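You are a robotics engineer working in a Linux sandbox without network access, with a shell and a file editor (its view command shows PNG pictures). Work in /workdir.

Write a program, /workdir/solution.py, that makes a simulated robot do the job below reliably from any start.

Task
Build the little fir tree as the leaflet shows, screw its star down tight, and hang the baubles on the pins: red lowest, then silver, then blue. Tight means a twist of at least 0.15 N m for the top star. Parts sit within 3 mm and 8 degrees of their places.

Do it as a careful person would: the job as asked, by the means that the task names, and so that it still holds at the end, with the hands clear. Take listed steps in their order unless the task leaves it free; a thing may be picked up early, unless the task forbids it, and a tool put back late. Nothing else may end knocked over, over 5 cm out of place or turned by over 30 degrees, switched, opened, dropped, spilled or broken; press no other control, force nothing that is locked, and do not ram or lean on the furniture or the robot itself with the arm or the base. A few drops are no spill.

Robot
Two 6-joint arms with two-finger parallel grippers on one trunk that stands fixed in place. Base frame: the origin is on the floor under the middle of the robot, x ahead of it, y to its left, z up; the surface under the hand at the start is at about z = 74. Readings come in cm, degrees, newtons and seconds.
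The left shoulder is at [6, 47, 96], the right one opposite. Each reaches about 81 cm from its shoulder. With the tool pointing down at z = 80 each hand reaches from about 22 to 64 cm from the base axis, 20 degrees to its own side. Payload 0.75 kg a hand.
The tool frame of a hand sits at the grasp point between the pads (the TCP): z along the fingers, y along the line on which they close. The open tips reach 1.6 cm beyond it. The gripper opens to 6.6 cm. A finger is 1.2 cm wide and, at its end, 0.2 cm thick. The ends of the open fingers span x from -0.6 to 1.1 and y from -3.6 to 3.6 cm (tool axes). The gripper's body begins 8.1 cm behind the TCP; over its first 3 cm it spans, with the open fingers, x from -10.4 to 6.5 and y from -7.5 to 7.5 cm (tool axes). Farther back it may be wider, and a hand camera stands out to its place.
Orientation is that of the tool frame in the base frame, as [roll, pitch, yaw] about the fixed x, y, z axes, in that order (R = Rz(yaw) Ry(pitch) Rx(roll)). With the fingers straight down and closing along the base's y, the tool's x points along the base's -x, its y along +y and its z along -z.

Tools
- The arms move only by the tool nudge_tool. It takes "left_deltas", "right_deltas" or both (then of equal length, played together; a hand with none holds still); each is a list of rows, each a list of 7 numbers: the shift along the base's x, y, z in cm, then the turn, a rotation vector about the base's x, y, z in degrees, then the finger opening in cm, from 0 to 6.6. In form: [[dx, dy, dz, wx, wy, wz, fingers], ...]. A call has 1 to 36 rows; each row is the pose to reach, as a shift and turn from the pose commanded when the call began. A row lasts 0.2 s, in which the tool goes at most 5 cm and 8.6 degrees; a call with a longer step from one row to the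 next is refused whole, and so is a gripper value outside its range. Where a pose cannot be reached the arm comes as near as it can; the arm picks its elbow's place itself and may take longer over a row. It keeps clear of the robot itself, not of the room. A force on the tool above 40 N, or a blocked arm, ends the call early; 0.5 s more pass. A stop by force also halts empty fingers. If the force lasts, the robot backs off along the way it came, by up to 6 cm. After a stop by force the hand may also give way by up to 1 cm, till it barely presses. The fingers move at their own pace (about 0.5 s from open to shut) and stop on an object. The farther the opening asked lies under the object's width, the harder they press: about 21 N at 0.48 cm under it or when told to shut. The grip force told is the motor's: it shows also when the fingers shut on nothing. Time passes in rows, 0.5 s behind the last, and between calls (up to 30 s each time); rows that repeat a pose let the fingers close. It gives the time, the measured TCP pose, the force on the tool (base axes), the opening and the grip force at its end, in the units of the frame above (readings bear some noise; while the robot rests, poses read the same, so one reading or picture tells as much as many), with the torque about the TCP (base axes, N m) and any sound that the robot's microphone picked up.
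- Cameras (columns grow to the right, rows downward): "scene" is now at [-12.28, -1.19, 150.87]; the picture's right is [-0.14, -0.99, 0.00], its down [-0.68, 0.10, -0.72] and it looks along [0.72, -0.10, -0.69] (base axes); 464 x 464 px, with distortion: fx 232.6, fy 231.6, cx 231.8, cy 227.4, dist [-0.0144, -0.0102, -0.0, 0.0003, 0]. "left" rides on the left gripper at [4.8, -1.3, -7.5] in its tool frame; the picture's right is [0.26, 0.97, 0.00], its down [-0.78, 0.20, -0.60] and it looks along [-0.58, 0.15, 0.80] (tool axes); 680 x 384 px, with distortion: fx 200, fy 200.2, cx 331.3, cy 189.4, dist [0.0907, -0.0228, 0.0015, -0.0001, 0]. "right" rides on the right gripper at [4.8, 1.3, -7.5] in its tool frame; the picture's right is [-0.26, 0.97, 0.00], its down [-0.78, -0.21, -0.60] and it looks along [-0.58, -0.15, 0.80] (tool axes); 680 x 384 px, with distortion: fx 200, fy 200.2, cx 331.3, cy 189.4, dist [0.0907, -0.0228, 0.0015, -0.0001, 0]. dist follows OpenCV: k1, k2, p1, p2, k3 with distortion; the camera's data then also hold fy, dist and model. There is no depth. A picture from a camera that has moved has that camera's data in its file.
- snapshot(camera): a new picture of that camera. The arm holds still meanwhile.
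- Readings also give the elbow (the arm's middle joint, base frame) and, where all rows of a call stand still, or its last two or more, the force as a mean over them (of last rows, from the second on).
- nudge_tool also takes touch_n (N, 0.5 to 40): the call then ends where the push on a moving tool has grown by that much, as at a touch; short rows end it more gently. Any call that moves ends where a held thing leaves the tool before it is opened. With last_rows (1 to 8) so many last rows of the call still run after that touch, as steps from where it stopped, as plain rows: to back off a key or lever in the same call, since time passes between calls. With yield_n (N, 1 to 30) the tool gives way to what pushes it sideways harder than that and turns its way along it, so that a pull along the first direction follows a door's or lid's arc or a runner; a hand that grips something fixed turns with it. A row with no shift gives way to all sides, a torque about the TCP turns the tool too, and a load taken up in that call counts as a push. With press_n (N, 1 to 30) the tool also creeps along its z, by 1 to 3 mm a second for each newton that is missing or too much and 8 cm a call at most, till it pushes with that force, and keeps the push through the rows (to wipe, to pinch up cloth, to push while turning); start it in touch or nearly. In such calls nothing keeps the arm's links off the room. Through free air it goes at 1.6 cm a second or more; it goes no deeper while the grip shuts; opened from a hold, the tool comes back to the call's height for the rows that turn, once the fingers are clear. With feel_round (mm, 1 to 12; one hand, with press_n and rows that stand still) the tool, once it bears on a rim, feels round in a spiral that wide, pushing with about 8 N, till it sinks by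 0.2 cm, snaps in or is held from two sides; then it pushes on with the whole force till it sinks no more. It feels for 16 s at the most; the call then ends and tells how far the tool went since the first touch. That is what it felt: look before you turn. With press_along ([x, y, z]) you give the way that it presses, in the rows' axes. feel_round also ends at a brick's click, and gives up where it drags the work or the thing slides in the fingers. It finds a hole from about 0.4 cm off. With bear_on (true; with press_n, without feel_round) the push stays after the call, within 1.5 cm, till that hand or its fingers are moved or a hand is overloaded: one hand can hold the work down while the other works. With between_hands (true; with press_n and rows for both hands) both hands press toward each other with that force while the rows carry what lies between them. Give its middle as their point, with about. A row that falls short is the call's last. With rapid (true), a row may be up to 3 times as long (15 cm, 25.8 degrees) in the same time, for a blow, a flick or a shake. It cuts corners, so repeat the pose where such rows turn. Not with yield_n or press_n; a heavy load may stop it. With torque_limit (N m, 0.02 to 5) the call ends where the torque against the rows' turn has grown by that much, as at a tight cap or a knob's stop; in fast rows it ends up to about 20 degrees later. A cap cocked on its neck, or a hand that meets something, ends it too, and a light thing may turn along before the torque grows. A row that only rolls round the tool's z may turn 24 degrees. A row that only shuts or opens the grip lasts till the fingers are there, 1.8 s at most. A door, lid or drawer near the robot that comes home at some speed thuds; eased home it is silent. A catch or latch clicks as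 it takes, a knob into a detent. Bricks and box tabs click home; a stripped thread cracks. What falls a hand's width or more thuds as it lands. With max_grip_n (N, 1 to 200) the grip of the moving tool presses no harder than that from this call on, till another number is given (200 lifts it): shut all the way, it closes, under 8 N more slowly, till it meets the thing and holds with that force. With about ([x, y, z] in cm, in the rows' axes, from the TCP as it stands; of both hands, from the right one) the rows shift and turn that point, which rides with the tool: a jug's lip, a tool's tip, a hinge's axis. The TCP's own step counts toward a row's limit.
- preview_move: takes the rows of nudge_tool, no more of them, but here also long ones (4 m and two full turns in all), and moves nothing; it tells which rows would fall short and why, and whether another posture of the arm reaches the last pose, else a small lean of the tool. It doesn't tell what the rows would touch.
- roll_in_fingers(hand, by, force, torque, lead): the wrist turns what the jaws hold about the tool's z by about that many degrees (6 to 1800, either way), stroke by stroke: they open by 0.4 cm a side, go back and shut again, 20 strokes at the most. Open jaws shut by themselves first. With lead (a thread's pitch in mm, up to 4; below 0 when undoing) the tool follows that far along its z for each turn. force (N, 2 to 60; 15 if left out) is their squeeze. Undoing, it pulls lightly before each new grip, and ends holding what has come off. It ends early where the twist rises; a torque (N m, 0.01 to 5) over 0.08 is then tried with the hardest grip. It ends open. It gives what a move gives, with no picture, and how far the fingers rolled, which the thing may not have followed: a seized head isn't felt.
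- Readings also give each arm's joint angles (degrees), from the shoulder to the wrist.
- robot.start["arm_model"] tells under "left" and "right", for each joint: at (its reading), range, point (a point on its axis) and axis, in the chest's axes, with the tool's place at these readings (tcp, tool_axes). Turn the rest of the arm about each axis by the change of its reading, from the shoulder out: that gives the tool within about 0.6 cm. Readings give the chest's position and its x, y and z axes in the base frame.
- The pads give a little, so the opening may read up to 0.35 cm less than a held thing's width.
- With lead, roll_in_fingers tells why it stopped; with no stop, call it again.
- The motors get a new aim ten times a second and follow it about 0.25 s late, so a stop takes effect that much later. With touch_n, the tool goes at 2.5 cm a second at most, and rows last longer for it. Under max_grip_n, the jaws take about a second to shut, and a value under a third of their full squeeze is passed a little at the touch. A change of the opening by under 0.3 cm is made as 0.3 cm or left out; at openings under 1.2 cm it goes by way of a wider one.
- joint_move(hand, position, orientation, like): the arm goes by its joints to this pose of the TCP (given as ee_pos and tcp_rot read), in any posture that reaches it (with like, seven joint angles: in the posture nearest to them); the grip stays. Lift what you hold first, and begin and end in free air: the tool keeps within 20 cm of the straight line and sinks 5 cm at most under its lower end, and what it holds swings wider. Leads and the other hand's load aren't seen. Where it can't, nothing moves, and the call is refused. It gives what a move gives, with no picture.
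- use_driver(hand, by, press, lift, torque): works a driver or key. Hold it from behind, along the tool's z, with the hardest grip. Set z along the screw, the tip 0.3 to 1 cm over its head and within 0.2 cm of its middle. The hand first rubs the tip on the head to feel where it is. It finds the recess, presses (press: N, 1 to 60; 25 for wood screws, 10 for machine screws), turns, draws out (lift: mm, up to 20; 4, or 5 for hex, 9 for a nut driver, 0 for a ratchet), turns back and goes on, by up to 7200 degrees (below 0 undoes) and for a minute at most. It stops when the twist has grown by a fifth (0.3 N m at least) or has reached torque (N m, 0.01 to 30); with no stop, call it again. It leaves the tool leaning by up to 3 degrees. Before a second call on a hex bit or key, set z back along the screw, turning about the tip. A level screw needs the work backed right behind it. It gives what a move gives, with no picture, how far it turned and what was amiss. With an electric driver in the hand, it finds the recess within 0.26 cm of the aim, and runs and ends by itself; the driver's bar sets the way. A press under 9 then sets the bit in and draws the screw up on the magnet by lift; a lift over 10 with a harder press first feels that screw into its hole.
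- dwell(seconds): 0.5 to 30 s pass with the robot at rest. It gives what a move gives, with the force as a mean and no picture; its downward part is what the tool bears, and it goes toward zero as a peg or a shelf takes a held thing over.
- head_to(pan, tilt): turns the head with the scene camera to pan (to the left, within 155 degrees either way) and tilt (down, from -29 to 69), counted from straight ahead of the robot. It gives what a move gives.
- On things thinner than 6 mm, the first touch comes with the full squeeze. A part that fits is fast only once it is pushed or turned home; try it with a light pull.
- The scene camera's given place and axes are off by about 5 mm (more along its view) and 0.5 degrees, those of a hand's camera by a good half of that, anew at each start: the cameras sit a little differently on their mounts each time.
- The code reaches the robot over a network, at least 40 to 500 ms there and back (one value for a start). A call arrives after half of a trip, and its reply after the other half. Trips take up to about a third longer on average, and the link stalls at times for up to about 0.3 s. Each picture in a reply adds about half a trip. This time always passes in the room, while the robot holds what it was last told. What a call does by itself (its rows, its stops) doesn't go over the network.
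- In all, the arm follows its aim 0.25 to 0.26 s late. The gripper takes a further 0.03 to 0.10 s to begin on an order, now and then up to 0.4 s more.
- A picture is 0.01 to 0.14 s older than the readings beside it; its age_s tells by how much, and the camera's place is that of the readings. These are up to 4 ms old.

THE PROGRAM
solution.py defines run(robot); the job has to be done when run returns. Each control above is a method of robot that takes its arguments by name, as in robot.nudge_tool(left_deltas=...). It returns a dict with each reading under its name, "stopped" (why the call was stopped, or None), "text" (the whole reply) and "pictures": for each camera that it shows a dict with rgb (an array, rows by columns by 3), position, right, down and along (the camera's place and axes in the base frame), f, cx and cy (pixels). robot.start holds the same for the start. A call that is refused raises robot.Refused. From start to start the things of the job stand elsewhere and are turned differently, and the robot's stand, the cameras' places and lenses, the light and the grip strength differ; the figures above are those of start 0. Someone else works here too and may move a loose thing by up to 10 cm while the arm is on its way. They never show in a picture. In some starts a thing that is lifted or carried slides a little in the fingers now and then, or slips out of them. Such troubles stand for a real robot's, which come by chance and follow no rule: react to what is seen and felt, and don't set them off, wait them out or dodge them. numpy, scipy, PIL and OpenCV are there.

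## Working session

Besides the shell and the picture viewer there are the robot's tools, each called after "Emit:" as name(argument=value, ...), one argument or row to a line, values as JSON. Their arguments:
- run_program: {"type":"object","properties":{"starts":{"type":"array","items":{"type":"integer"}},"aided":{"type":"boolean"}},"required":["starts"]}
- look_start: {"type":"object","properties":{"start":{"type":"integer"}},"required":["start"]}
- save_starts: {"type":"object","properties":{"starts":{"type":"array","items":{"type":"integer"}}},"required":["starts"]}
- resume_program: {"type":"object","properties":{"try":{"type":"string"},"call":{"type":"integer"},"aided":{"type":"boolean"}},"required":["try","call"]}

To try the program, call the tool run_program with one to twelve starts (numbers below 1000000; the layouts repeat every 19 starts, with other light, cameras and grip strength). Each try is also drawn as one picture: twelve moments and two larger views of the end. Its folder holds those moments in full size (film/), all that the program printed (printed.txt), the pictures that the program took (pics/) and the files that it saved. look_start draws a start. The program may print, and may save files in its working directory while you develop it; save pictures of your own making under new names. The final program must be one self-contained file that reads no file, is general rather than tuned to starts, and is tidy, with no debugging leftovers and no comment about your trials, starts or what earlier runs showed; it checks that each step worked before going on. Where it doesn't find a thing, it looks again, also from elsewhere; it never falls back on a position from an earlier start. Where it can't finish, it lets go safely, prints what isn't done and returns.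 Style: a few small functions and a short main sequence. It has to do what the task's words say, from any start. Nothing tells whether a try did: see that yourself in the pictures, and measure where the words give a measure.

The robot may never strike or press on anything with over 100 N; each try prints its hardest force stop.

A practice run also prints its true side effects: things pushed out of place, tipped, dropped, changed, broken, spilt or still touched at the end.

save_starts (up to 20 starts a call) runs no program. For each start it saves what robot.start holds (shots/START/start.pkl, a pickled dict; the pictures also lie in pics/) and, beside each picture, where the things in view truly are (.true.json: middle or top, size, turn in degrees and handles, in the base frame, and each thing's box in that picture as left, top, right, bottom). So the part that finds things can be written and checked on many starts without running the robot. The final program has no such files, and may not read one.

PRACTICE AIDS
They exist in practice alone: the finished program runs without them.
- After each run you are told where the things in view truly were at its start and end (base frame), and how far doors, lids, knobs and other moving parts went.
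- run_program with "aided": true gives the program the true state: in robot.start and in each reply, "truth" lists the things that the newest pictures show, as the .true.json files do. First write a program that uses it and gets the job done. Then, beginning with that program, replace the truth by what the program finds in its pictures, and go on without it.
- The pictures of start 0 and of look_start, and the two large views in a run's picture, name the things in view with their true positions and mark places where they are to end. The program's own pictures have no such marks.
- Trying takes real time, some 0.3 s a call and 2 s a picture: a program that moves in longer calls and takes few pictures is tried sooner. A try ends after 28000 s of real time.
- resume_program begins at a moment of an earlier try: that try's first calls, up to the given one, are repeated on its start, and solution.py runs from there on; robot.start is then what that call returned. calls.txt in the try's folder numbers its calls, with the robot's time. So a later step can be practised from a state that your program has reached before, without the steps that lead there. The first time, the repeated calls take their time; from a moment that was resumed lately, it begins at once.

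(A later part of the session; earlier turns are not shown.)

```bash
cd /workdir; cat w/src/50_world.py w/src/60_plans.py
```

```text
# ---------------------------------------------------------------- the room

FIXTURES = [block([0, 120], [-90, 90], [0, TABLE]), block([-30, 18], [-70, 70], [0, 85]),
            block([-30, 16], [36, 58], [0, 100]), block([-30, 16], [-58, -36], [0, 100])]


class Part:
    """A thing of the job. Its `seat` is its pose on its `base`: the stand, an arm, or None for the room."""

    def __init__(self, kind, pose):
        self.kind, self.base, self.seat, self.lay = kind, None, pose, pose

    @property
    def pose(self):
        return self.base.pose @ self.seat if self.base else self.seat

    def put(self, pose, base=None):
        self.base, self.seat = base, inverse(base.pose) @ pose if base else pose
        self.lay = self.lay if base else pose

    @property
    def balls(self):
        return carry_balls(self.pose, self.kind.balls)


class Room:
    """The arms and all that is known of what lies around them."""

    def __init__(self, robot):
        self.robot, self.arms = robot, [Arm(robot, 'left'), Arm(robot, 'right')]
        self.arms[0].partner, self.arms[1].partner = self.arms[::-1]
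        self.parts, self.stand, self.steps, self.front, self.mistaken = [], None, [], 24.0, []
        self.keep_out, self.stacked = np.zeros((0, 4)), []
        self.solids = list(FIXTURES)

    def on(self, base):
        return [part for part in self.parts if part.base is base and part is not self.stand]

    def held(self):
        return next((part for arm in self.arms for part in self.on(arm)), None)

    def nearest(self, point):
        """The loose parts, the nearest to the point first."""
        return sorted(self.on(None), key=lambda part: length(place(part.pose) - point))

    def floor(self, points):
        """The points of the table, the boards or the racks that lie under these."""
        points = points * [1, 1, 0] + TABLE * Z
        for step in self.steps:
            top = step.hull.max_bound[2]
            points[step.gap(points * [1, 1, 0] + (TABLE + 0.1) * Z) < 0, 2] = top
        return points

    def floor_near(self, point, span):
        points = grid(np.arange(self.front - 1, 78, 0.5), np.arange(-56, 56, 0.5), [0])
        points = self.floor(points[(length((points - point)[:, :2]) < span) & (length((points - place(self.stand.pose))[:, :2]) > 6)])
        return points[np.min([solid.gap(points + Z) for solid in self.solids], 0) > 0]

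    def obstacles(self, arm=None, skip=()):
        """Balls for the parts and, for an arm that is to move, for the other arm."""
        balls = [self.keep_out] + [part.balls for part in self.parts if part not in skip and (part.base or 0) is not arm]
        if arm:
            balls.append(arm.partner.balls(arm.partner.pose))
        return np.concatenate(balls)

    def clearance(self, balls, obstacles):
        solids = [(solid.gap(balls[..., :3]) - balls[..., 3]).min(-1) for solid in self.solids + self.steps]
        return np.min(solids + [ball_gap(balls, obstacles)], 0)

    def load(self, arm):
        """Balls for what the hand holds, in its own frame."""
        return np.concatenate([np.zeros((0, 4))] + [carry_balls(part.seat, part.kind.balls) for part in self.on(arm)])

    def gap(self, arm, poses, opening, obstacles, loaded=False):
        """How far the arm stays from everything with its tool at each of these poses."""
        points = carry(poses, hand_points(opening))
        low, high = points.min((0, 1)) - 5, points.max((0, 1)) + 5
        close = obstacles[((obstacles[:, :3] > low) & (obstacles[:, :3] < high)).all(1)]
        gaps = [solid.gap(points).min(-1) for solid in self.solids + self.steps]
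        if loaded and self.on(arm):
            gaps.append(self.clearance(carry_balls(poses, self.load(arm)), obstacles))
        return np.min(gaps + [hand_gap(poses, opening, close), self.clearance(arm.links(poses), obstacles)], 0)


def match_rectangle(mask, points, half, side=0):
    """Where a rectangle of this half size fills the mask best, with nothing before or beside it."""
    offsets, options = grid(np.arange(-30, 30.1, 0.5), np.arange(-30, 30.1, 0.5), [0]), []
    for yaw in range(-24, 25, 2):
        local = offsets @ spin(2, yaw)[:3, :3]
        outside = (np.abs(local[:, :2]) - half).max(1)
        kernel = np.where(outside < 0, 1.0, -1.0 * ((outside < 2) & (local[:, 0] < half[0])))
        score = cv2.filter2D(np.float32(mask), -1, kernel.reshape(121, 121), borderType=cv2.BORDER_CONSTANT).ravel()
        score[points[:, 1] * side < 0] = 0
        options.append((score.max(), upright(points[score.argmax()], yaw)))
    return max(options, key=lambda option: option[0])[1]


def map_furniture(room, views):
    """Finds the table's front edge, the boards and the leaflet, and levels the arms' frame on the boards."""
    xs = np.arange(18, 82, 0.5)
    points = grid(xs, np.arange(-58, 58, 0.5), [BOARD])
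    red, blue = tints_at(points, views).T.reshape(2, len(xs), -1)
    warmth = red - blue - np.nanpercentile((red - blue)[(xs > 30) & (xs < 58)], 20)
    edge = np.argmax((warmth < 0.25).mean(1) > 0.3)
    warmth[:edge + 1] = np.nan
    wood, paper = (warmth > 0.55) & (red < 0.5), (warmth > 0.17) & (warmth < 0.6) & (xs[:, None] > 52)
    outline_, boards = slab(mirrored([[14.95, 12.97]]), -0.78, -0.06, 1.5), []
    for side in (1, -1):
        pose = match_rectangle(wood, points, (15, 13), side)
        boards.append(fit(outline_, pose, nearest(views, place(pose), 10), reach=1.0))
    across, middle = unit(place(boards[0]) - place(boards[1])), np.mean(place(np.array(boards)), 0)
    up = unit(np.cross(np.cross(across, boards[0][:3, 2] + boards[1][:3, 2]), across))
    level = shift([*middle[:2], BOARD]) @ turn(np.degrees(np.cross(up, Z))) @ shift(-middle)
    for arm in room.arms:
        arm.level = level
    for view in views:
        view.locate()
    boards = [upright([*place(board)[:2], BOARD], heading(board[:3, 0])) for board in boards]
    room.front = xs[edge]
    room.steps = [block([-15, 15], [-13, 13], [-5, 0], board) for board in boards]
    room.steps += [block([x - 1.5, x + 1.5], [-6, 10], [-5, 0.8], boards[1]) for x in (-10, -3.5)]
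    leaflet = match_rectangle(paper, points, (2.6, 21)) @ shift(-3 * X)
    room.solids.append(Hull(carry(leaflet, np.r_[grid([0, 28], [-22, 22], [-5, 0]), grid([14.5, 28], [-22, 22], [27])])))


# ---------------------------------------------------------------- planning
# A way of doing something is made from a row of numbers between 0 and 1, and the search
# keeps the row whose poses leave most room. Poses come as [step along the way, row, 4, 4].

TIGHT, WIDE, HOVER = 0.4, 2.0, 6.0


@dataclass
class Stage:
    """Straight moves of one arm through these tool poses, each of which should keep its margin."""
    arm: Arm
    poses: np.ndarray
    opening: float
    obstacles: np.ndarray
    margins: tuple
    loaded: bool = False


def ease(room, stages, cost, bound):
    """For each row the least share of any margin that it keeps. Only the most promising are tried in full."""
    score = np.minimum(bound, 1.5) + np.zeros(len(cost))
    for stage in stages:
        leaps = np.abs(np.diff(stage.arm.solve(stage.poses), axis=0)).max((0, 2), initial=0)
        lowest = (stage.poses[..., 2, :3] @ hand_points(stage.opening).T).min(-1) + stage.poses[..., 2, 3]
        score = np.min([score, stage.arm.slack(stage.poses).min(0) / 6, (90 - leaps) / 10, (lowest.min(0) - TABLE) / TIGHT], 0)
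    tried = np.union1d(np.argsort(cost - score)[:150], np.flatnonzero(score > 0.6)[:200])
    result = score - 100
    for stage in stages:
        for poses, margin in zip(stage.poses, stage.margins):
            gaps = room.gap(stage.arm, poses[tried], stage.opening, stage.obstacles, stage.loaded)
            score[tried] = np.minimum(score[tried], gaps / margin)
    result[tried] = score[tried]
    return result


def choose(room, design, size, what, count=4000):
    """The best result of `design`, and its cost. `design` turns rows into (stages, cost, bound on ease, results)."""
    for _ in range(3):
        u = RANDOM.random((count, size))
        for scatter in (0.06, 0.04, 0.02, 0.01, 0):
            stages, cost, bound, results = design(u)
            cost = cost + np.zeros(len(u))
            eases = ease(room, stages, cost, bound)
            order = np.argsort(cost - np.minimum(3 * eases - 1.4, np.minimum(eases, 0.75 + 0.25 * eases)))[:10]
            u = np.clip(np.r_[u[order], np.tile(u[order], (8, 1)) + RANDOM.normal(size=(80, size)) * scatter], 0, 0.9999)
        if eases[order[0]] > 0.45:
            return results[..., order[0], :, :], cost[order[0]] + max(0, 1 - eases[order[0]])
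    raise Trouble(f'no room to {what}')


def backed(poses, *distances):
    return np.array([poses @ shift(-distance * Z) for distance in distances])


def raised(poses, *heights):
    return np.array([shift(np.multiply.outer(height, Z)) @ poses for height in heights])


def taking(room, arm, part, grip, grasps):
    """The stages, the cost and the bound on ease of picking the part up with these grasps."""
    tool = part.pose @ grasps
    stages = [Stage(arm, backed(tool, HOVER, 1.5, 0), grip.opening, room.obstacles(arm), (1.2, TIGHT, TIGHT)),
              Stage(arm, raised(tool, 0, 5), grip.width, room.obstacles(arm, [part]), (TIGHT, 1.2))]
    depth = (inverse(grasps) @ [0, 0, grip.anchor, 1])[:, 2]
    cost = 0.5 * depth + 0.6 * np.abs(tool[:, 2, 1])
    return stages, cost, (hand_gap(grasps, grip.width, part.kind.balls) + 0.5) / TIGHT


def blindness(arm, part, grasps):
    """A cost for grasps that hide a bauble's ring from the hand's own camera."""
    if part.kind not in BAUBLES:
        return 0.0
    sight = unit(place(grasps @ arm.mount) - RING * Z)
    line = with_radius(RING * Z + np.linspace(0.5, 6, 8)[:, None] * sight[:, None], 0.7)
    free = np.minimum(hand_gap(grasps, part.kind.grip.width, line), ball_gap(line, part.kind.balls[:1]))
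    return 0.5 * np.clip(-free, 0, 1)


def leaving(room, arm, part, target, tool):
    """The stages of bringing the part to its target along these tool poses, letting go and backing off."""
    opening, obstacles = target.grip.opening, np.r_[room.obstacles(skip=[part]), arm.partner.balls(arm.partner.rest)]
    return [Stage(arm, tool, target.grip.width, obstacles, (1.2,) + (TIGHT,) * (len(tool) - 1)),
            Stage(arm, backed(tool[-1], 0, 2.5, target.retreat), opening, obstacles, (TIGHT, TIGHT, 1.5))]


class Target:
    """Where a part is to go. `ways` makes its poses from the hover to the release, their cost and a bound on their ease."""
    size, grip, retreat = 0, None, 7.0

    def __init__(self, room, kind):
        self.room, self.kind, self.grip = room, kind, self.grip or kind.grip
        self.part = self.arm = self.grasp = None    # what was let go there, by which arm, and from which grasp


class OnPost(Target):
    """The seat of the stack's part number `level`."""
    size = 3

    def __init__(self, room, level):
        super().__init__(room, STACK[level])
        height = POT + 2 * sum(kind.rise for kind in STACK[:level]) + self.kind.rise
        self.seat = upright(height * Z, 90 * (level // 2 % 2))
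        self.entry = STUD + self.kind.rise - height

    def ways(self, u):
        if self.kind in BOUGHS:
            turned = spin(2, 180 * np.floor(2 * u[:, 0]))
        else:
            turned = spin(2, 360 * u[:, 0]) @ spin(0, 180 * np.floor(2 * u[:, 1]))
        drop = np.minimum(0.1 + 3 * u[:, 2], self.entry - 2.8).clip(0.1)
        return raised(self.room.stand.pose @ self.seat @ turned, self.entry + 1.5, (self.entry + drop) / 2, drop), 0.25 * drop, 9


class OnStud(Target):
    """The star's place on the tip of the stud, with room for its first turn."""
    size, grip, retreat = 1, BY_PLATE, 3.5
    TURNS = np.linspace(0, -300, 6)

    def ways(self, u):
        start = upright(place(self.room.stand.pose) + (STUD + STAR_FOOT) * Z, 360 * u[:, 0])
        return np.r_[raised(start, 1.5), start @ spin(2, self.TURNS[:, None])], 0, 9


class OnPin(Target):
    """The pin at one `end` (0 or 180 degrees) of a bough."""
    size = 4

    def __init__(self, room, tier):
        super().__init__(room, BAUBLES[tier])
        self.tier, self.end = tier, 0

    def choose_end(self, arm):
        """Takes the free pin that is nearest to the arm."""
        hung = [part for part in self.room.on(self.room.stand) if part.kind is self.kind]
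        self.end = 0
        along = self.root[:3, 0] * [1, 1, 0]
        towards = place(self.bough.pose) - place(hung[0].pose) if hung else arm.shoulder - place(self.bough.pose)
        self.end = 0 if along @ towards > 0 else 180

    @property
    def bough(self):
        return next(part for part in self.room.parts if part.kind is BOUGHS[self.tier])

    @property
    def root(self):
        """The pose at the pin's root, with x along the pin."""
        return self.bough.pose @ spin(2, self.end) @ shift([self.bough.kind.reach + 0.1, 0, -0.07]) @ spin(1, -PIN_SLOPE)

    def ways(self, u):
        swing, twist, tip = (2 * u[:, :3] - 1).T * [[60], [35], [22]]
        hanging = spin(0, swing) @ spin(1, tip) @ spin(2, twist + 180 * np.floor(2 * u[:, 3])) @ shift(-RING * Z)
        way = np.array([self.root @ shift([along, 0, down]) @ hanging for along, down in ((4, 0), (2.2, 0), (0.75, 0), (0.7, -0.25))])
        return way, (swing / 70) ** 2 + (twist / 45) ** 2 + 0.3 * ((tip - 10) / 30) ** 2, 9


class OnTable(Target):
    """A free, flat spot away from the tree and the boughs' rests, where a part can be laid, if possible as it last lay."""
    size = 5

    def __init__(self, room, part):
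        super().__init__(room, part.kind)
        self.load, self.lying = part, shift(-place(part.lay)) @ part.lay
        self.grip = ASKEW if part.kind in BOUGHS else self.grip

    def ways(self, u):
        room, tilt = self.room, (2 * u[:, 3:] - 1) ** 3 * (30 if self.kind in BOUGHS else 150)
        lying = spin(2, 360 * u[:, 2]) @ turn(np.c_[tilt, 0 * u[:, 0]]) @ self.lying
        lowest = (lying[:, 2, :3] @ self.kind.balls[:, :3].T - self.kind.balls[:, 3]).min(1)
        spots = room.floor(np.c_[room.front + 8 + 26 * u[:, 0], 96 * u[:, 1] - 48, u[:, 0]])
        pose = shift(spots + np.outer(0.2 - lowest, Z)) @ lying
        reach = self.kind.reach + 2.5
        around = carry(pose, grid([-reach, -reach / 2, 0, reach / 2, reach], [-2.5, 2.5], [-2.5, 2.5]))
        flat = (np.ptp(room.floor(around)[..., 2], axis=1) < 0.1) & (around[..., 0].min(1) > room.front + 3)
        flat &= room.steps[0].gap(spots - 0.5 * Z) > 0
        apart = ball_gap(with_radius(around, 0.0), room.obstacles(skip=[self.load]))
        return raised(pose, 4, 0), length(tilt) / 60, np.minimum(apart / 2, length((spots - place(room.stand.pose))[:, :2]) - 16) - 9 * ~flat


class WorkSpot(Target):
    """A place on the table where both arms reach the whole tree and one comes straight down on its top."""
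    size, YAW = 2, -30

    def ways(self, u):
        room, (left, right) = self.room, self.room.arms
        spots = np.c_[room.front + 6.5 + 20 * u[:, 0], 30 * u[:, 1] - 12, np.full(len(u), TABLE)]
        boards = np.min([step.gap(spots) for step in room.steps], 0)
        loose = ball_gap(with_radius(spots[:, None], 0.0), room.obstacles(skip=[room.stand]))
        cost = 0.08 * length(spots - right.shoulder) + 0.15 * np.maximum(36 - spots[:, 0], 0) + 0.2 * np.maximum(10 - loose, 0)
        bound = np.minimum(boards - 5.7, 53.5 - length((spots - left.shoulder)[:, :2]))
        start = room.stand.lay
        way = [upright(spots + share * (place(start) - spots), self.YAW + share * (heading(start[:3, 0]) - self.YAW)) for share in (0.75, 0.5, 0.25, 0)]
        return np.r_[raised(np.array(way), 2.5)[0], way[-1:]], cost, bound


def plan_move(room, arm, part, target):
    """A grasp that both picks the part up and brings it to its target."""
    def design(u):
        grasps, (way, price, limit) = target.grip.grasps(u), target.ways(u[:, 4:])
        stages, cost, bound = taking(room, arm, part, target.grip, grasps)
        cost += price + blindness(arm, part, grasps)
        return stages + leaving(room, arm, part, target, way @ grasps), cost, np.minimum(bound, limit), grasps
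    return choose(room, design, 4 + target.size, f'move the {part.kind.name}', count=12000)


def plan_way(room, arm, part, target):
    """The way to the target for a part as it sits in the hand, and its cost."""
    def design(u):
        way, cost, bound = target.ways(u)
        return leaving(room, arm, part, target, way @ inverse(part.seat)), cost, bound, way
    return choose(room, design, target.size, f'place the {part.kind.name}', count=1500)


def plan_second_grasp(room, arm, part, first, target, here=False):
    """A grasp for the target that can be made while the other hand holds the part with the grasp `first`, maybe just `here`."""
    grip, holder = target.grip, with_radius(carry(first, hand_points(part.kind.grip.width)), 0.0)
    opened = with_radius(carry(first, hand_points(part.kind.grip.opening)), 0.0)

    def design(u):
        grasps, (way, cost, bound) = grip.grasps(u), target.ways(u[:, 4:])
        gaps = [hand_gap(grasps, grip.width, part.kind.balls) + 0.7, hand_gap(grasps, grip.opening, part.kind.balls),
                hand_gap(grasps, grip.width, opened), hand_gap(grasps, grip.width, holder)]
        gaps += [hand_gap(poses, grip.opening, holder) for poses in backed(grasps, 0, 2)]
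        gaps.append(hand_gap(grasps, grip.width, carry_balls(first @ shift(-2 * Z) @ inverse(first), opened)))
        stages = leaving(room, arm, part, target, way @ grasps)
        if here:
            stages.append(Stage(arm, backed(part.pose @ grasps, HOVER, 0), grip.opening, room.obstacles(arm), (1.0, 0.1)))
        return stages, cost + blindness(arm, part, grasps), np.minimum(np.min(gaps, 0) / TIGHT, bound), grasps
    return choose(room, design, 4 + target.size, f'take the {part.kind.name} over', count=3000)[0]


def plan_meeting(room, part, giver, first, second):
    """A pose of the part at which one hand can give it and the other can take it."""
    obstacles = room.obstacles(skip=[part])

    def design(u):
        poses = shift([28, -20, 84] + u[:, :3] * [26, 40, 30]) @ pointing(360 * u[:, 3], 180 * u[:, 4] - 90, 360 * u[:, 5])
        holds = ((giver, poses @ first), (giver.partner, poses @ second))
        stages = [Stage(arm, backed(tool, 0, HOVER), 4.0, obstacles, (2 * WIDE, WIDE)) for arm, tool in holds]
        one, two = (arm.links(tool) for arm, tool in holds)
        apart = length(one[:, :, None, :3] - two[:, None, :, :3]).min((1, 2)) - 8
        return stages, 0.02 * (poses[:, 2, 3] - 84), apart / 8, poses
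    return choose(room, design, 6, f'hand the {part.kind.name} over', count=12000)[0]


def plan_pick(room, arm, part, liking=np.zeros(3)):
    """Any grasp that picks the part up; `liking` favours some directions of the tool."""
    def design(u):
        grasps = part.kind.grip.grasps(u)
        stages, cost, bound = taking(room, arm, part, part.kind.grip, grasps)
        return stages, grasps[:, :3, 2] @ liking + cost, bound, grasps
    return choose(room, design, 4, f'pick the {part.kind.name} up', count=12000)[0]


def plan_handover(room, giver, part, target):
    """A grasp to pick the part up with, from which the other hand can take it to its target."""
    for _ in range(6):
        with contextlib.suppress(Trouble):
            first = plan_pick(room, giver, part, RANDOM.normal(size=3) * 0.4)
            plan_meeting(room, part, giver, first, plan_second_grasp(room, giver.partner, part, first, target))
            return first
    raise Trouble(f'no way to hand the {part.kind.name} over')


def plan_look(room, arm, point, distance, rise, earlier):
    """A tool pose whose camera has a free view down on the point, from another side than the earlier views."""
    obstacles = room.obstacles(arm)
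    screens = obstacles[(length(obstacles[:, :3] - point) > 2.2) & (length(obstacles[:, :3] - point) < distance)]

    def design(u):
        further = u[:, 5] ** 3
        aims = shift(point) @ pointing(360 * u[:, 0], rise + 50 * u[:, 1] - 25, 360 * u[:, 2]) @ shift(-np.outer(distance * (1 + further), Z))
        tool = aims @ spin(1, 10 + 22 * u[:, 3]) @ spin(0, 70 * u[:, 4] - 35) @ shift(-place(arm.mount))
        shares = np.linspace(0.3, 0.85, 6)
        sight = place(aims)[:, None] + shares[:, None] * (point - place(aims))[:, None]
        cone = with_radius(sight, 1.8 * shares)
        free = np.min([ball_gap(cone, screens), hand_gap(tool, arm.width, cone),
                       ball_gap(with_radius(carry(inverse(tool), sight), 1.8 * shares), room.load(arm))], 0)
        line = with_radius(point + np.linspace(1.4, 7, 8)[:, None] * unit(place(aims) - point)[:, None], 0.5)
        hidden = -np.minimum(ball_gap(line, screens[screens[:, 3] > 1]), hand_gap(arm.partner.pose, arm.partner.width, line))
        cost = np.abs(arm.solve(tool) - arm.goal).max(-1) / 250 + length(u[:, [1, 3, 4]] - 0.5) ** 2 + 3 * further
        cost += np.maximum(-free, 0) + 2 * np.maximum(hidden, 0)
        cost += sum(np.maximum(50 - angle(place(aims) - point, view.eye - point), 0) / 25 for view in earlier)
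        return [Stage(arm, tool[None], arm.width, obstacles, (WIDE,), loaded=True)], cost, 9, tool
    return choose(room, design, 6, 'look', count=8000)[0]
```

```bash
cd /workdir; cat w/src/70_moves.py
```

```text
# ------------------------------------------------------------------ moving

def free_path(room, arm, pose):
    """A short joint path to the pose that keeps the hand and its load clear of everything, and the room it has to spare."""
    q, obstacles, options = arm.solve(pose), room.obstacles(arm), []
    lifts = np.outer([0, 5, 10, 16, 24], [0, -1, 0, 0, 0.5, 0])
    swerves = RANDOM.normal(size=(300, 6)) * np.outer(np.linspace(0.3, 1.6, 300), [12, 12, 15, 25, 20, 25])
    for detour in np.r_[lifts, swerves]:
        path = np.r_[[arm.goal], arm.joint_path(q, detour, count=5)]
        poses = arm.pose_at(path)
        gaps = room.gap(arm, poses, max(arm.width, arm.opening), obstacles, loaded=True)
        gone = np.r_[0, np.cumsum(length(np.diff(place(poses), axis=0)))]
        needed = np.minimum(WIDE, np.minimum(gaps[0] + 0.2 * gone, gaps[-1] + 0.2 * (gone[-1] - gone)) - 0.2)
        slack = np.minimum(path - arm.LOW, arm.HIGH - path).min(-1)
        options.append((min((gaps - needed).min(), slack.min() - min(slack[0] - 0.5, -3)), path))
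        if options[-1][0] >= 0:
            break
    return max(options, key=lambda option: option[0])


def travel(room, arm, pose):
    """Takes the hand through free air, by way of its rest if need be."""
    if not arm.exact:
        arm.jump(arm.pose)
    spare, path = free_path(room, arm, pose)
    if spare < -0.6 and pose is not arm.rest:
        park(room, arm)
        spare, path = free_path(room, arm, pose)
    if spare < -1:
        LOG.stuck = getattr(LOG, 'stuck', []) + [(copy.deepcopy(state()), arm.side, pose, spare, arm.width, arm.partner.joints)]; pickle.dump(LOG.stuck, open('stuck.pkl', 'wb'))
        raise Trouble(f'no free way for the {arm.side} arm')
    arm.follow(np.r_[path[1:], path[-1:]])


def park(room, *arms):
    for arm in arms:
        if length(place(arm.pose) - place(arm.rest)) > 2:
            travel(room, arm, arm.rest)


@contextlib.contextmanager
def way_back(arm, pose):
    """Takes the hand straight back to this pose if there is trouble."""
    try:
        yield
    except Trouble:
        arm.line(pose, step=0.8)
        raise


# ----------------------------------------------------------------- looking

SWEEP = [(57, 33, 88, 40, 110), (55, 26, 88, 85, 120), (25, 21, 88, 45, 120), (36, 20, 89, 30, 115), (37, 42, 88, 35, 120),
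         (25, 49, 94, -5, 70), (30, 22, 91, -35, 90), (54, 23, 89, -70, 95), (57, 26, 88, -100, 110), (59, 25, 90, -130, 120),
         (41, 20, 90, -145, 70), (57, 46, 88, -105, 100), (46, 49, 90, -95, 85), (28, 39, 87, -90, 120)]


def glances(room, arm, point, count=2, distance=13.0, rise=55.0):
    """New views of the point from different sides. They also tell how the hand's load sits."""
    views, held = [], []
    for _ in range(count):
        travel(room, arm, plan_look(room, arm, point, distance, rise, views))
        view = arm.look()
        views.append(view.without(carry_balls(arm.pose, room.load(arm))))
        held.append(view.within(arm.pose))
    for part in room.on(arm):
        refit_held(part, held)
    return views


def refit(part, views):
    """Corrects the pose of a loose part; tells whether the views show it about there."""
    pose = fit(part.kind.shape, part.pose, views, (0.5, 0.5, 0.5, 20, 20, 20), reach=0.4)
    score = merit(part.kind, pose, views)
    if score < SURE:
        score, pose = max((score + 0.05, pose), identify(part.kind, place(part.pose), views), key=lambda guess: guess[0])
    if score > LIKELY:
        part.put(pose, part.base)
    return score > LIKELY


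def refit_held(part, views):
    """Corrects how the part sits in the hand, from views that are counted from that hand."""
    roll = 15 if part.kind in BAUBLES or (part.kind is STAR and part.base.width > 2) else 1.5
    kind = replace(BEAD, marks=None) if part.kind is BEAD else part.kind
    part.seat = search(kind, part.seat, views, (0.6, 0.04, 0.6, roll, 15, roll))
    if part.kind in STACK and kind.shown(part.seat, views) < 0.28:
        part.seat = search(kind, part.seat, views, (0.6, 0.04, 0.6, roll, 50, roll))


def cross_check(part, views):
    """Corrects how the part sits in the hand with the other hand's views; returns these, shifted to agree with the holder."""
    holder, anchor = part.base, shift(part.kind.grip.anchor * Z)
    seen = search(part.kind, part.pose, views, (0.4, 0.4, 0.4, 12, 12, 12))
    views = [view.within(shift(place(seen @ anchor) - place(part.pose @ anchor))) for view in views]
    refit_held(part, [view.within(holder.pose) for view in [holder.look(), *views]])
    return views


def second_opinion(room, part, point, rise):
    """The free hand's views of the held part at its work; none if it can't get there."""
    helper, views = part.base.partner, []
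    with contextlib.suppress(Trouble):
        views = cross_check(part, glances(room, helper, point, rise=rise))
    park(room, helper)
    return views


def tree_kind(room):
    """The tree as it now looks: its bare post, its two topmost parts, and the ends of the boughs below these."""
    covered = max([POT] + [part.seat[2, 3] + part.kind.rise for part in room.on(room.stand)])
    shapes, greens = [STAND.shape[STAND.shape[:, 2] > covered]] + [STAND.blob] * (len(room.stacked) < 4), []
    for part in room.stacked:
        shape, reach = part.kind.shape, part.kind.reach
        ends = (np.abs(shape[:, 0]) > reach - 3.5) & (shape[:, 2] > -0.3) & (reach > 0)
        shapes.append(posed(shape if part in room.stacked[-2:] else shape[ends], part.seat))
        if reach:
            greens.append(marks(carry(part.seat, grid(reach * np.array([-0.7, -0.55, -0.4, 0.4, 0.55, 0.7]), [-0.9, 0.9], [0.4])), GREEN))
    return replace(STAND, shape=np.concatenate(shapes), marks=np.concatenate(greens) if greens else None)


def refit_tree(room, views):
    """Corrects the stand's pose; tells whether the views show it within a few centimetres of there."""
    tree, start = tree_kind(room), upright([*place(room.stand.pose)[:2], TABLE], heading(room.stand.pose[:3, 0]))
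    shape, spread = tree.shape, (0.4, 0.4, 0.2, 0.1, 0.1, 1.0 if tree.marks is None else 4.0)
    wide, close = grid(*2 * [np.linspace(-4.2, 4.2, 29)], [0]), grid(*2 * [np.linspace(-0.8, 0.8, 9)], np.linspace(-0.4, 0.4, 5))
    guesses = [start, best_of(shape, shift(wide) @ start, views, 2)]
    if tree.marks is not None:
        turned = (shift(wide)[:, None] @ start @ spin(2, np.arange(-90, 90, 7.5))).reshape(-1, 4, 4)
        greenness = np.concatenate([staining(tree.marks, piece, views) for piece in np.array_split(turned, 10)])
        guesses.append(settle(tree, turned[np.argsort(-greenness)[:1200]], views, spread))
    poses = np.array([fit(shape, best_of(shape, shift(close) @ guess, views, 1), views, spread, reach=0.25) for guess in guesses])
    scores = tree.shown(poses, views)
    pose = poses[scores.argmax()]
    if tree.marks is None:
        found = max(scores.max(), evidence(shape[length(shape[:, :2]) < 1.7], pose, views)[0]) > 0.23
    else:
        found = scores.max() > 0.35 and evidence(shape, pose, views)[0] > 0.18
    LOG.score = scores
    if found:
        room.stand.put(upright(place(pose), heading(pose[:3, 0])))
    return found


def spot_pot(room):
    """Where the head's camera sees the stand's pot."""
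    view = View(room.robot.snapshot(camera='scene')['pictures']['scene'])
    xs = np.arange(18, 70, 0.4)
    points = grid(xs, np.arange(-36, 36, 0.4), [TABLE + POT - 1])
    red = np.nan_to_num(STAND.likeness(tints_at(points, [view], within=200))).reshape(len(xs), -1)
    radii = length(grid(*[0.4 * np.arange(-22, 23)] * 2)).reshape(45, 45)
    score = cv2.filter2D(red, -1, (radii < 6) - 0.5 * ((radii > 7) & (radii < 9)), borderType=cv2.BORDER_CONSTANT)
    return points[score.argmax()] * [1, 1, 0] + TABLE * Z


def find_tree(room, arm):
    """Finds the stand and its turn wherever it now is."""
    park(room, *room.arms)
    stand = room.stand
    stand.put(upright(spot_pot(room), heading(stand.pose[:3, 0])))
    views = glances(room, arm, place(stand.pose) + (16 if len(room.stacked) > 3 else 12) * Z, 3, 17.0, 40.0)
    if len(room.stacked) < 2:
        refit_tree(room, views)
        shifts = shift(grid(*2 * [np.linspace(-0.2, 0.2, 5)], [0]))
        stand.put(best_of(tree_kind(room).shape, shifts[:, None] @ stand.pose @ spin(2, np.arange(-45, 45)), views, 0))
    if not refit_tree(room, views):
        raise Trouble('the stand is not to be seen')
    return views


def look_at_tree(room, arm, height=POST - 1.5):
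    """Measures the tree's place with the arm that is to work on it; returns the views."""
    views = glances(room, arm, place(room.stand.pose) + height * Z, rise=35.0)
    return views if refit_tree(room, views) else find_tree(room, arm)


def add_found(room, floor, views, least):
    """Looks in the views for all parts that are not known."""
    missing = list(KIT)
    for part in room.parts[1:]:
        missing.remove(part.kind)
    taken = room.mistaken + [place(part.pose) for part in room.parts]
    room.parts += [Part(*found) for found in census(missing, floor, views, taken, least)]


def sweep(room):
    """Views of the whole table, each arm on its own side."""
    views = []
    for arm in room.arms:
        park(room, arm.partner)
        for x, y, z, towards, pitch in SWEEP:
            poses = shift([x, y * arm.sign, z] + np.outer(range(12), [-0.5, 1.5 * arm.sign, 0.3])) @ pointing(towards * arm.sign, pitch)
            free = (room.gap(arm, poses, OPEN, room.obstacles(arm)) > WIDE) & (arm.slack(poses) > -3)
            if free.any():
                travel(room, arm, poses[free.argmax()])
                views.append(arm.look())
    return views


def nearer_arm(room, point):
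    return room.arms[int(point[1] < place(room.stand.pose)[1] + 3)]


def search_round(room, part):
    """Looks for a part that is not where it should be, round the spot below that place."""
    point = room.floor(place(part.pose)[None])[0]
    room.parts.remove(part)
    arm = nearer_arm(room, point)
    with contextlib.suppress(Trouble):
        park(room, arm.partner)
        add_found(room, room.floor_near(point, 18), glances(room, arm, point, 5, 21.0, 60.0), LIKELY)


def inspect(room, part):
    """Looks closely at a loose part and its neighbours, and searches round it if it is gone. Returns the arm and its views."""
    point = place(part.pose)
    arm = nearer_arm(room, point)
    park(room, arm.partner)
    views = glances(room, arm, point, distance=13.0 + 0.4 * part.kind.reach)
    if not refit(part, views):
        search_round(room, part)
        room.mistaken = room.mistaken[-3:] + [point]
        raise Trouble(f'the {part.kind.name} is not where it was')
    for other in room.on(None):
        if other is not part and length(place(other.pose) - point) < 6:
            refit(other, views)
    return arm, views


# ---------------------------------------------------------------- handling

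def close_on(arm, part, grip):
    arm.grip(0)
    if abs(arm.width - grip.width + 0.1) > 0.4:
        arm.grip(grip.opening)
        raise Trouble(f'the {arm.side} hand missed the {part.kind.name}')


def take(room, arm, part, grip, grasp, views):
    """Closes the fingers on the part, after a last look from just before it."""
    grasp = grasp @ shift(grip.dip * Z)
    hover, arm.opening = part.pose @ grasp @ shift(-HOVER * Z), grip.opening
    travel(room, arm, hover)
    views = [*views, arm.look()]
    pose = search(part.kind, part.pose, views, (0.3, 0.3, 0.3, 1.5, 1.5, 1.5))
    if part.kind.shown(pose, views[-1:]) < 0.17:
        raise Trouble(f'the {part.kind.name} is not where it was')
    with way_back(arm, hover):
        arm.line(*backed(pose @ grasp, 1.5, 0), step=0.9)
        close_on(arm, part, grip)
    part.base, part.seat = arm, inverse(grasp)


def feel(arm, part):
    """Looks how the part sits in the hand; tells whether that is as before."""
    before = part.seat
    refit_held(part, [arm.look().within(arm.pose)])
    change = difference(part.seat, before)
    return length(change[:3]) < 0.3 and length(change[3:]) < 6


def pick(room, arm, part, grip, grasp, views):
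    take(room, arm, part, grip, grasp, views)
    arm.line(shift(5 * Z) @ arm.pose_at(arm.goal), step=1.2)
    feel(arm, part)


def present(room, part, target):
    """Brings the held part to the start of its way to the target; returns that way."""
    arm = part.base
    for _ in range(3):
        way = plan_way(room, arm, part, target)[0]
        travel(room, arm, shift(unit(place(way[0]) - place(way[1]))) @ way[0] @ inverse(part.seat))
        if feel(arm, part):
            break
    arm.line(way[0] @ inverse(part.seat), step=0.4)
    return way


def let_go(part, target, base):
    """Opens the fingers and backs off."""
    arm = part.base
    target.part, target.arm, target.grasp = part, arm, inverse(part.seat)
    arm.grip(target.grip.opening)
    part.put(part.pose, base)
    arm.line(*backed(arm.pose_at(arm.goal), 2.5, target.retreat), step=1.2)


def lay_down(room, part):
    target = OnTable(room, part)
    part.base.line(present(room, part, target)[-1] @ inverse(part.seat), step=1.0)
    let_go(part, target, None)


def put_aside(room, part):
    """Moves a loose part to a free spot; tells whether there was room."""
    arm, views = inspect(room, part)
    target = OnTable(room, part)
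    grasp = cost_of(plan_move, room, arm, part, target)[0]
    if grasp is not None:
        pick(room, arm, part, target.grip, grasp, views)
        lay_down(room, part)
    return grasp is not None


def hand_over(room, part, target):
    giver, taker = part.base, part.base.partner
    park(room, taker)
    second = plan_second_grasp(room, taker, part, inverse(part.seat), target)
    travel(room, giver, plan_meeting(room, part, giver, inverse(part.seat), second) @ inverse(part.seat))
    views = glances(room, taker, place(part.pose @ shift((part.kind in BAUBLES) * RING * Z)), rise=20.0)
    cross_check(part, views)
    take(room, taker, part, target.grip, plan_second_grasp(room, taker, part, inverse(part.seat), target, here=True), views)
    giver.grip(part.kind.grip.opening)
    giver.line(*backed(giver.pose_at(giver.goal), 2, HOVER), step=1.2)
    feel(taker, part)
    park(room, giver)


def cost_of(plan, *arguments):
    """The result and the cost of a plan; the cost is infinite if there is none."""
    try:
        return plan(*arguments)
    except Trouble:
        return None, np.inf


def pick_for(room, part, target):
    """Picks a loose part up, if possible with a grasp that suits its target; tells whether there was room."""
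    arm, views = inspect(room, part)
    grasp, cost = cost_of(plan_move, room, arm, part, target)
    grip = target.grip
    if cost > 1.8:
        with contextlib.suppress(Trouble):
            grasp, grip = plan_handover(room, arm, part, target), part.kind.grip
    if grasp is not None:
        pick(room, arm, part, grip, grasp, views)
    return grasp is not None


def loose_parts(room, kind):
    """The loose parts of this kind; if none is known, the whole table is searched."""
    parts = [part for part in room.nearest(place(room.stand.pose)) if part.kind is kind]
    if not parts:
        add_found(room, room.floor_near(0 * X, 99), sweep(room), POSSIBLE)
        raise Trouble(f'no {kind.name} was in sight')
    return parts


def fetch(room, target):
    """Gets a part for the target into a hand that can take it there."""
    part = room.held()
    if part and part.kind is not target.kind:
        lay_down(room, part)
    if not room.held():
        parts = loose_parts(room, target.kind)
        part = next((part for part in parts if pick_for(room, part, target)), None)
        if not part:
            any(put_aside(room, other) for other in room.nearest(place(parts[0].pose))[:3])
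            raise Trouble(f'there was no room to pick the {target.kind.name} up')
    if abs(part.base.width - target.grip.width) > 0.6 or cost_of(plan_way, room, part.base, part, target)[1] > 1.8:
        hand_over(room, part, target)
    park(room, part.base.partner)
    return part
```

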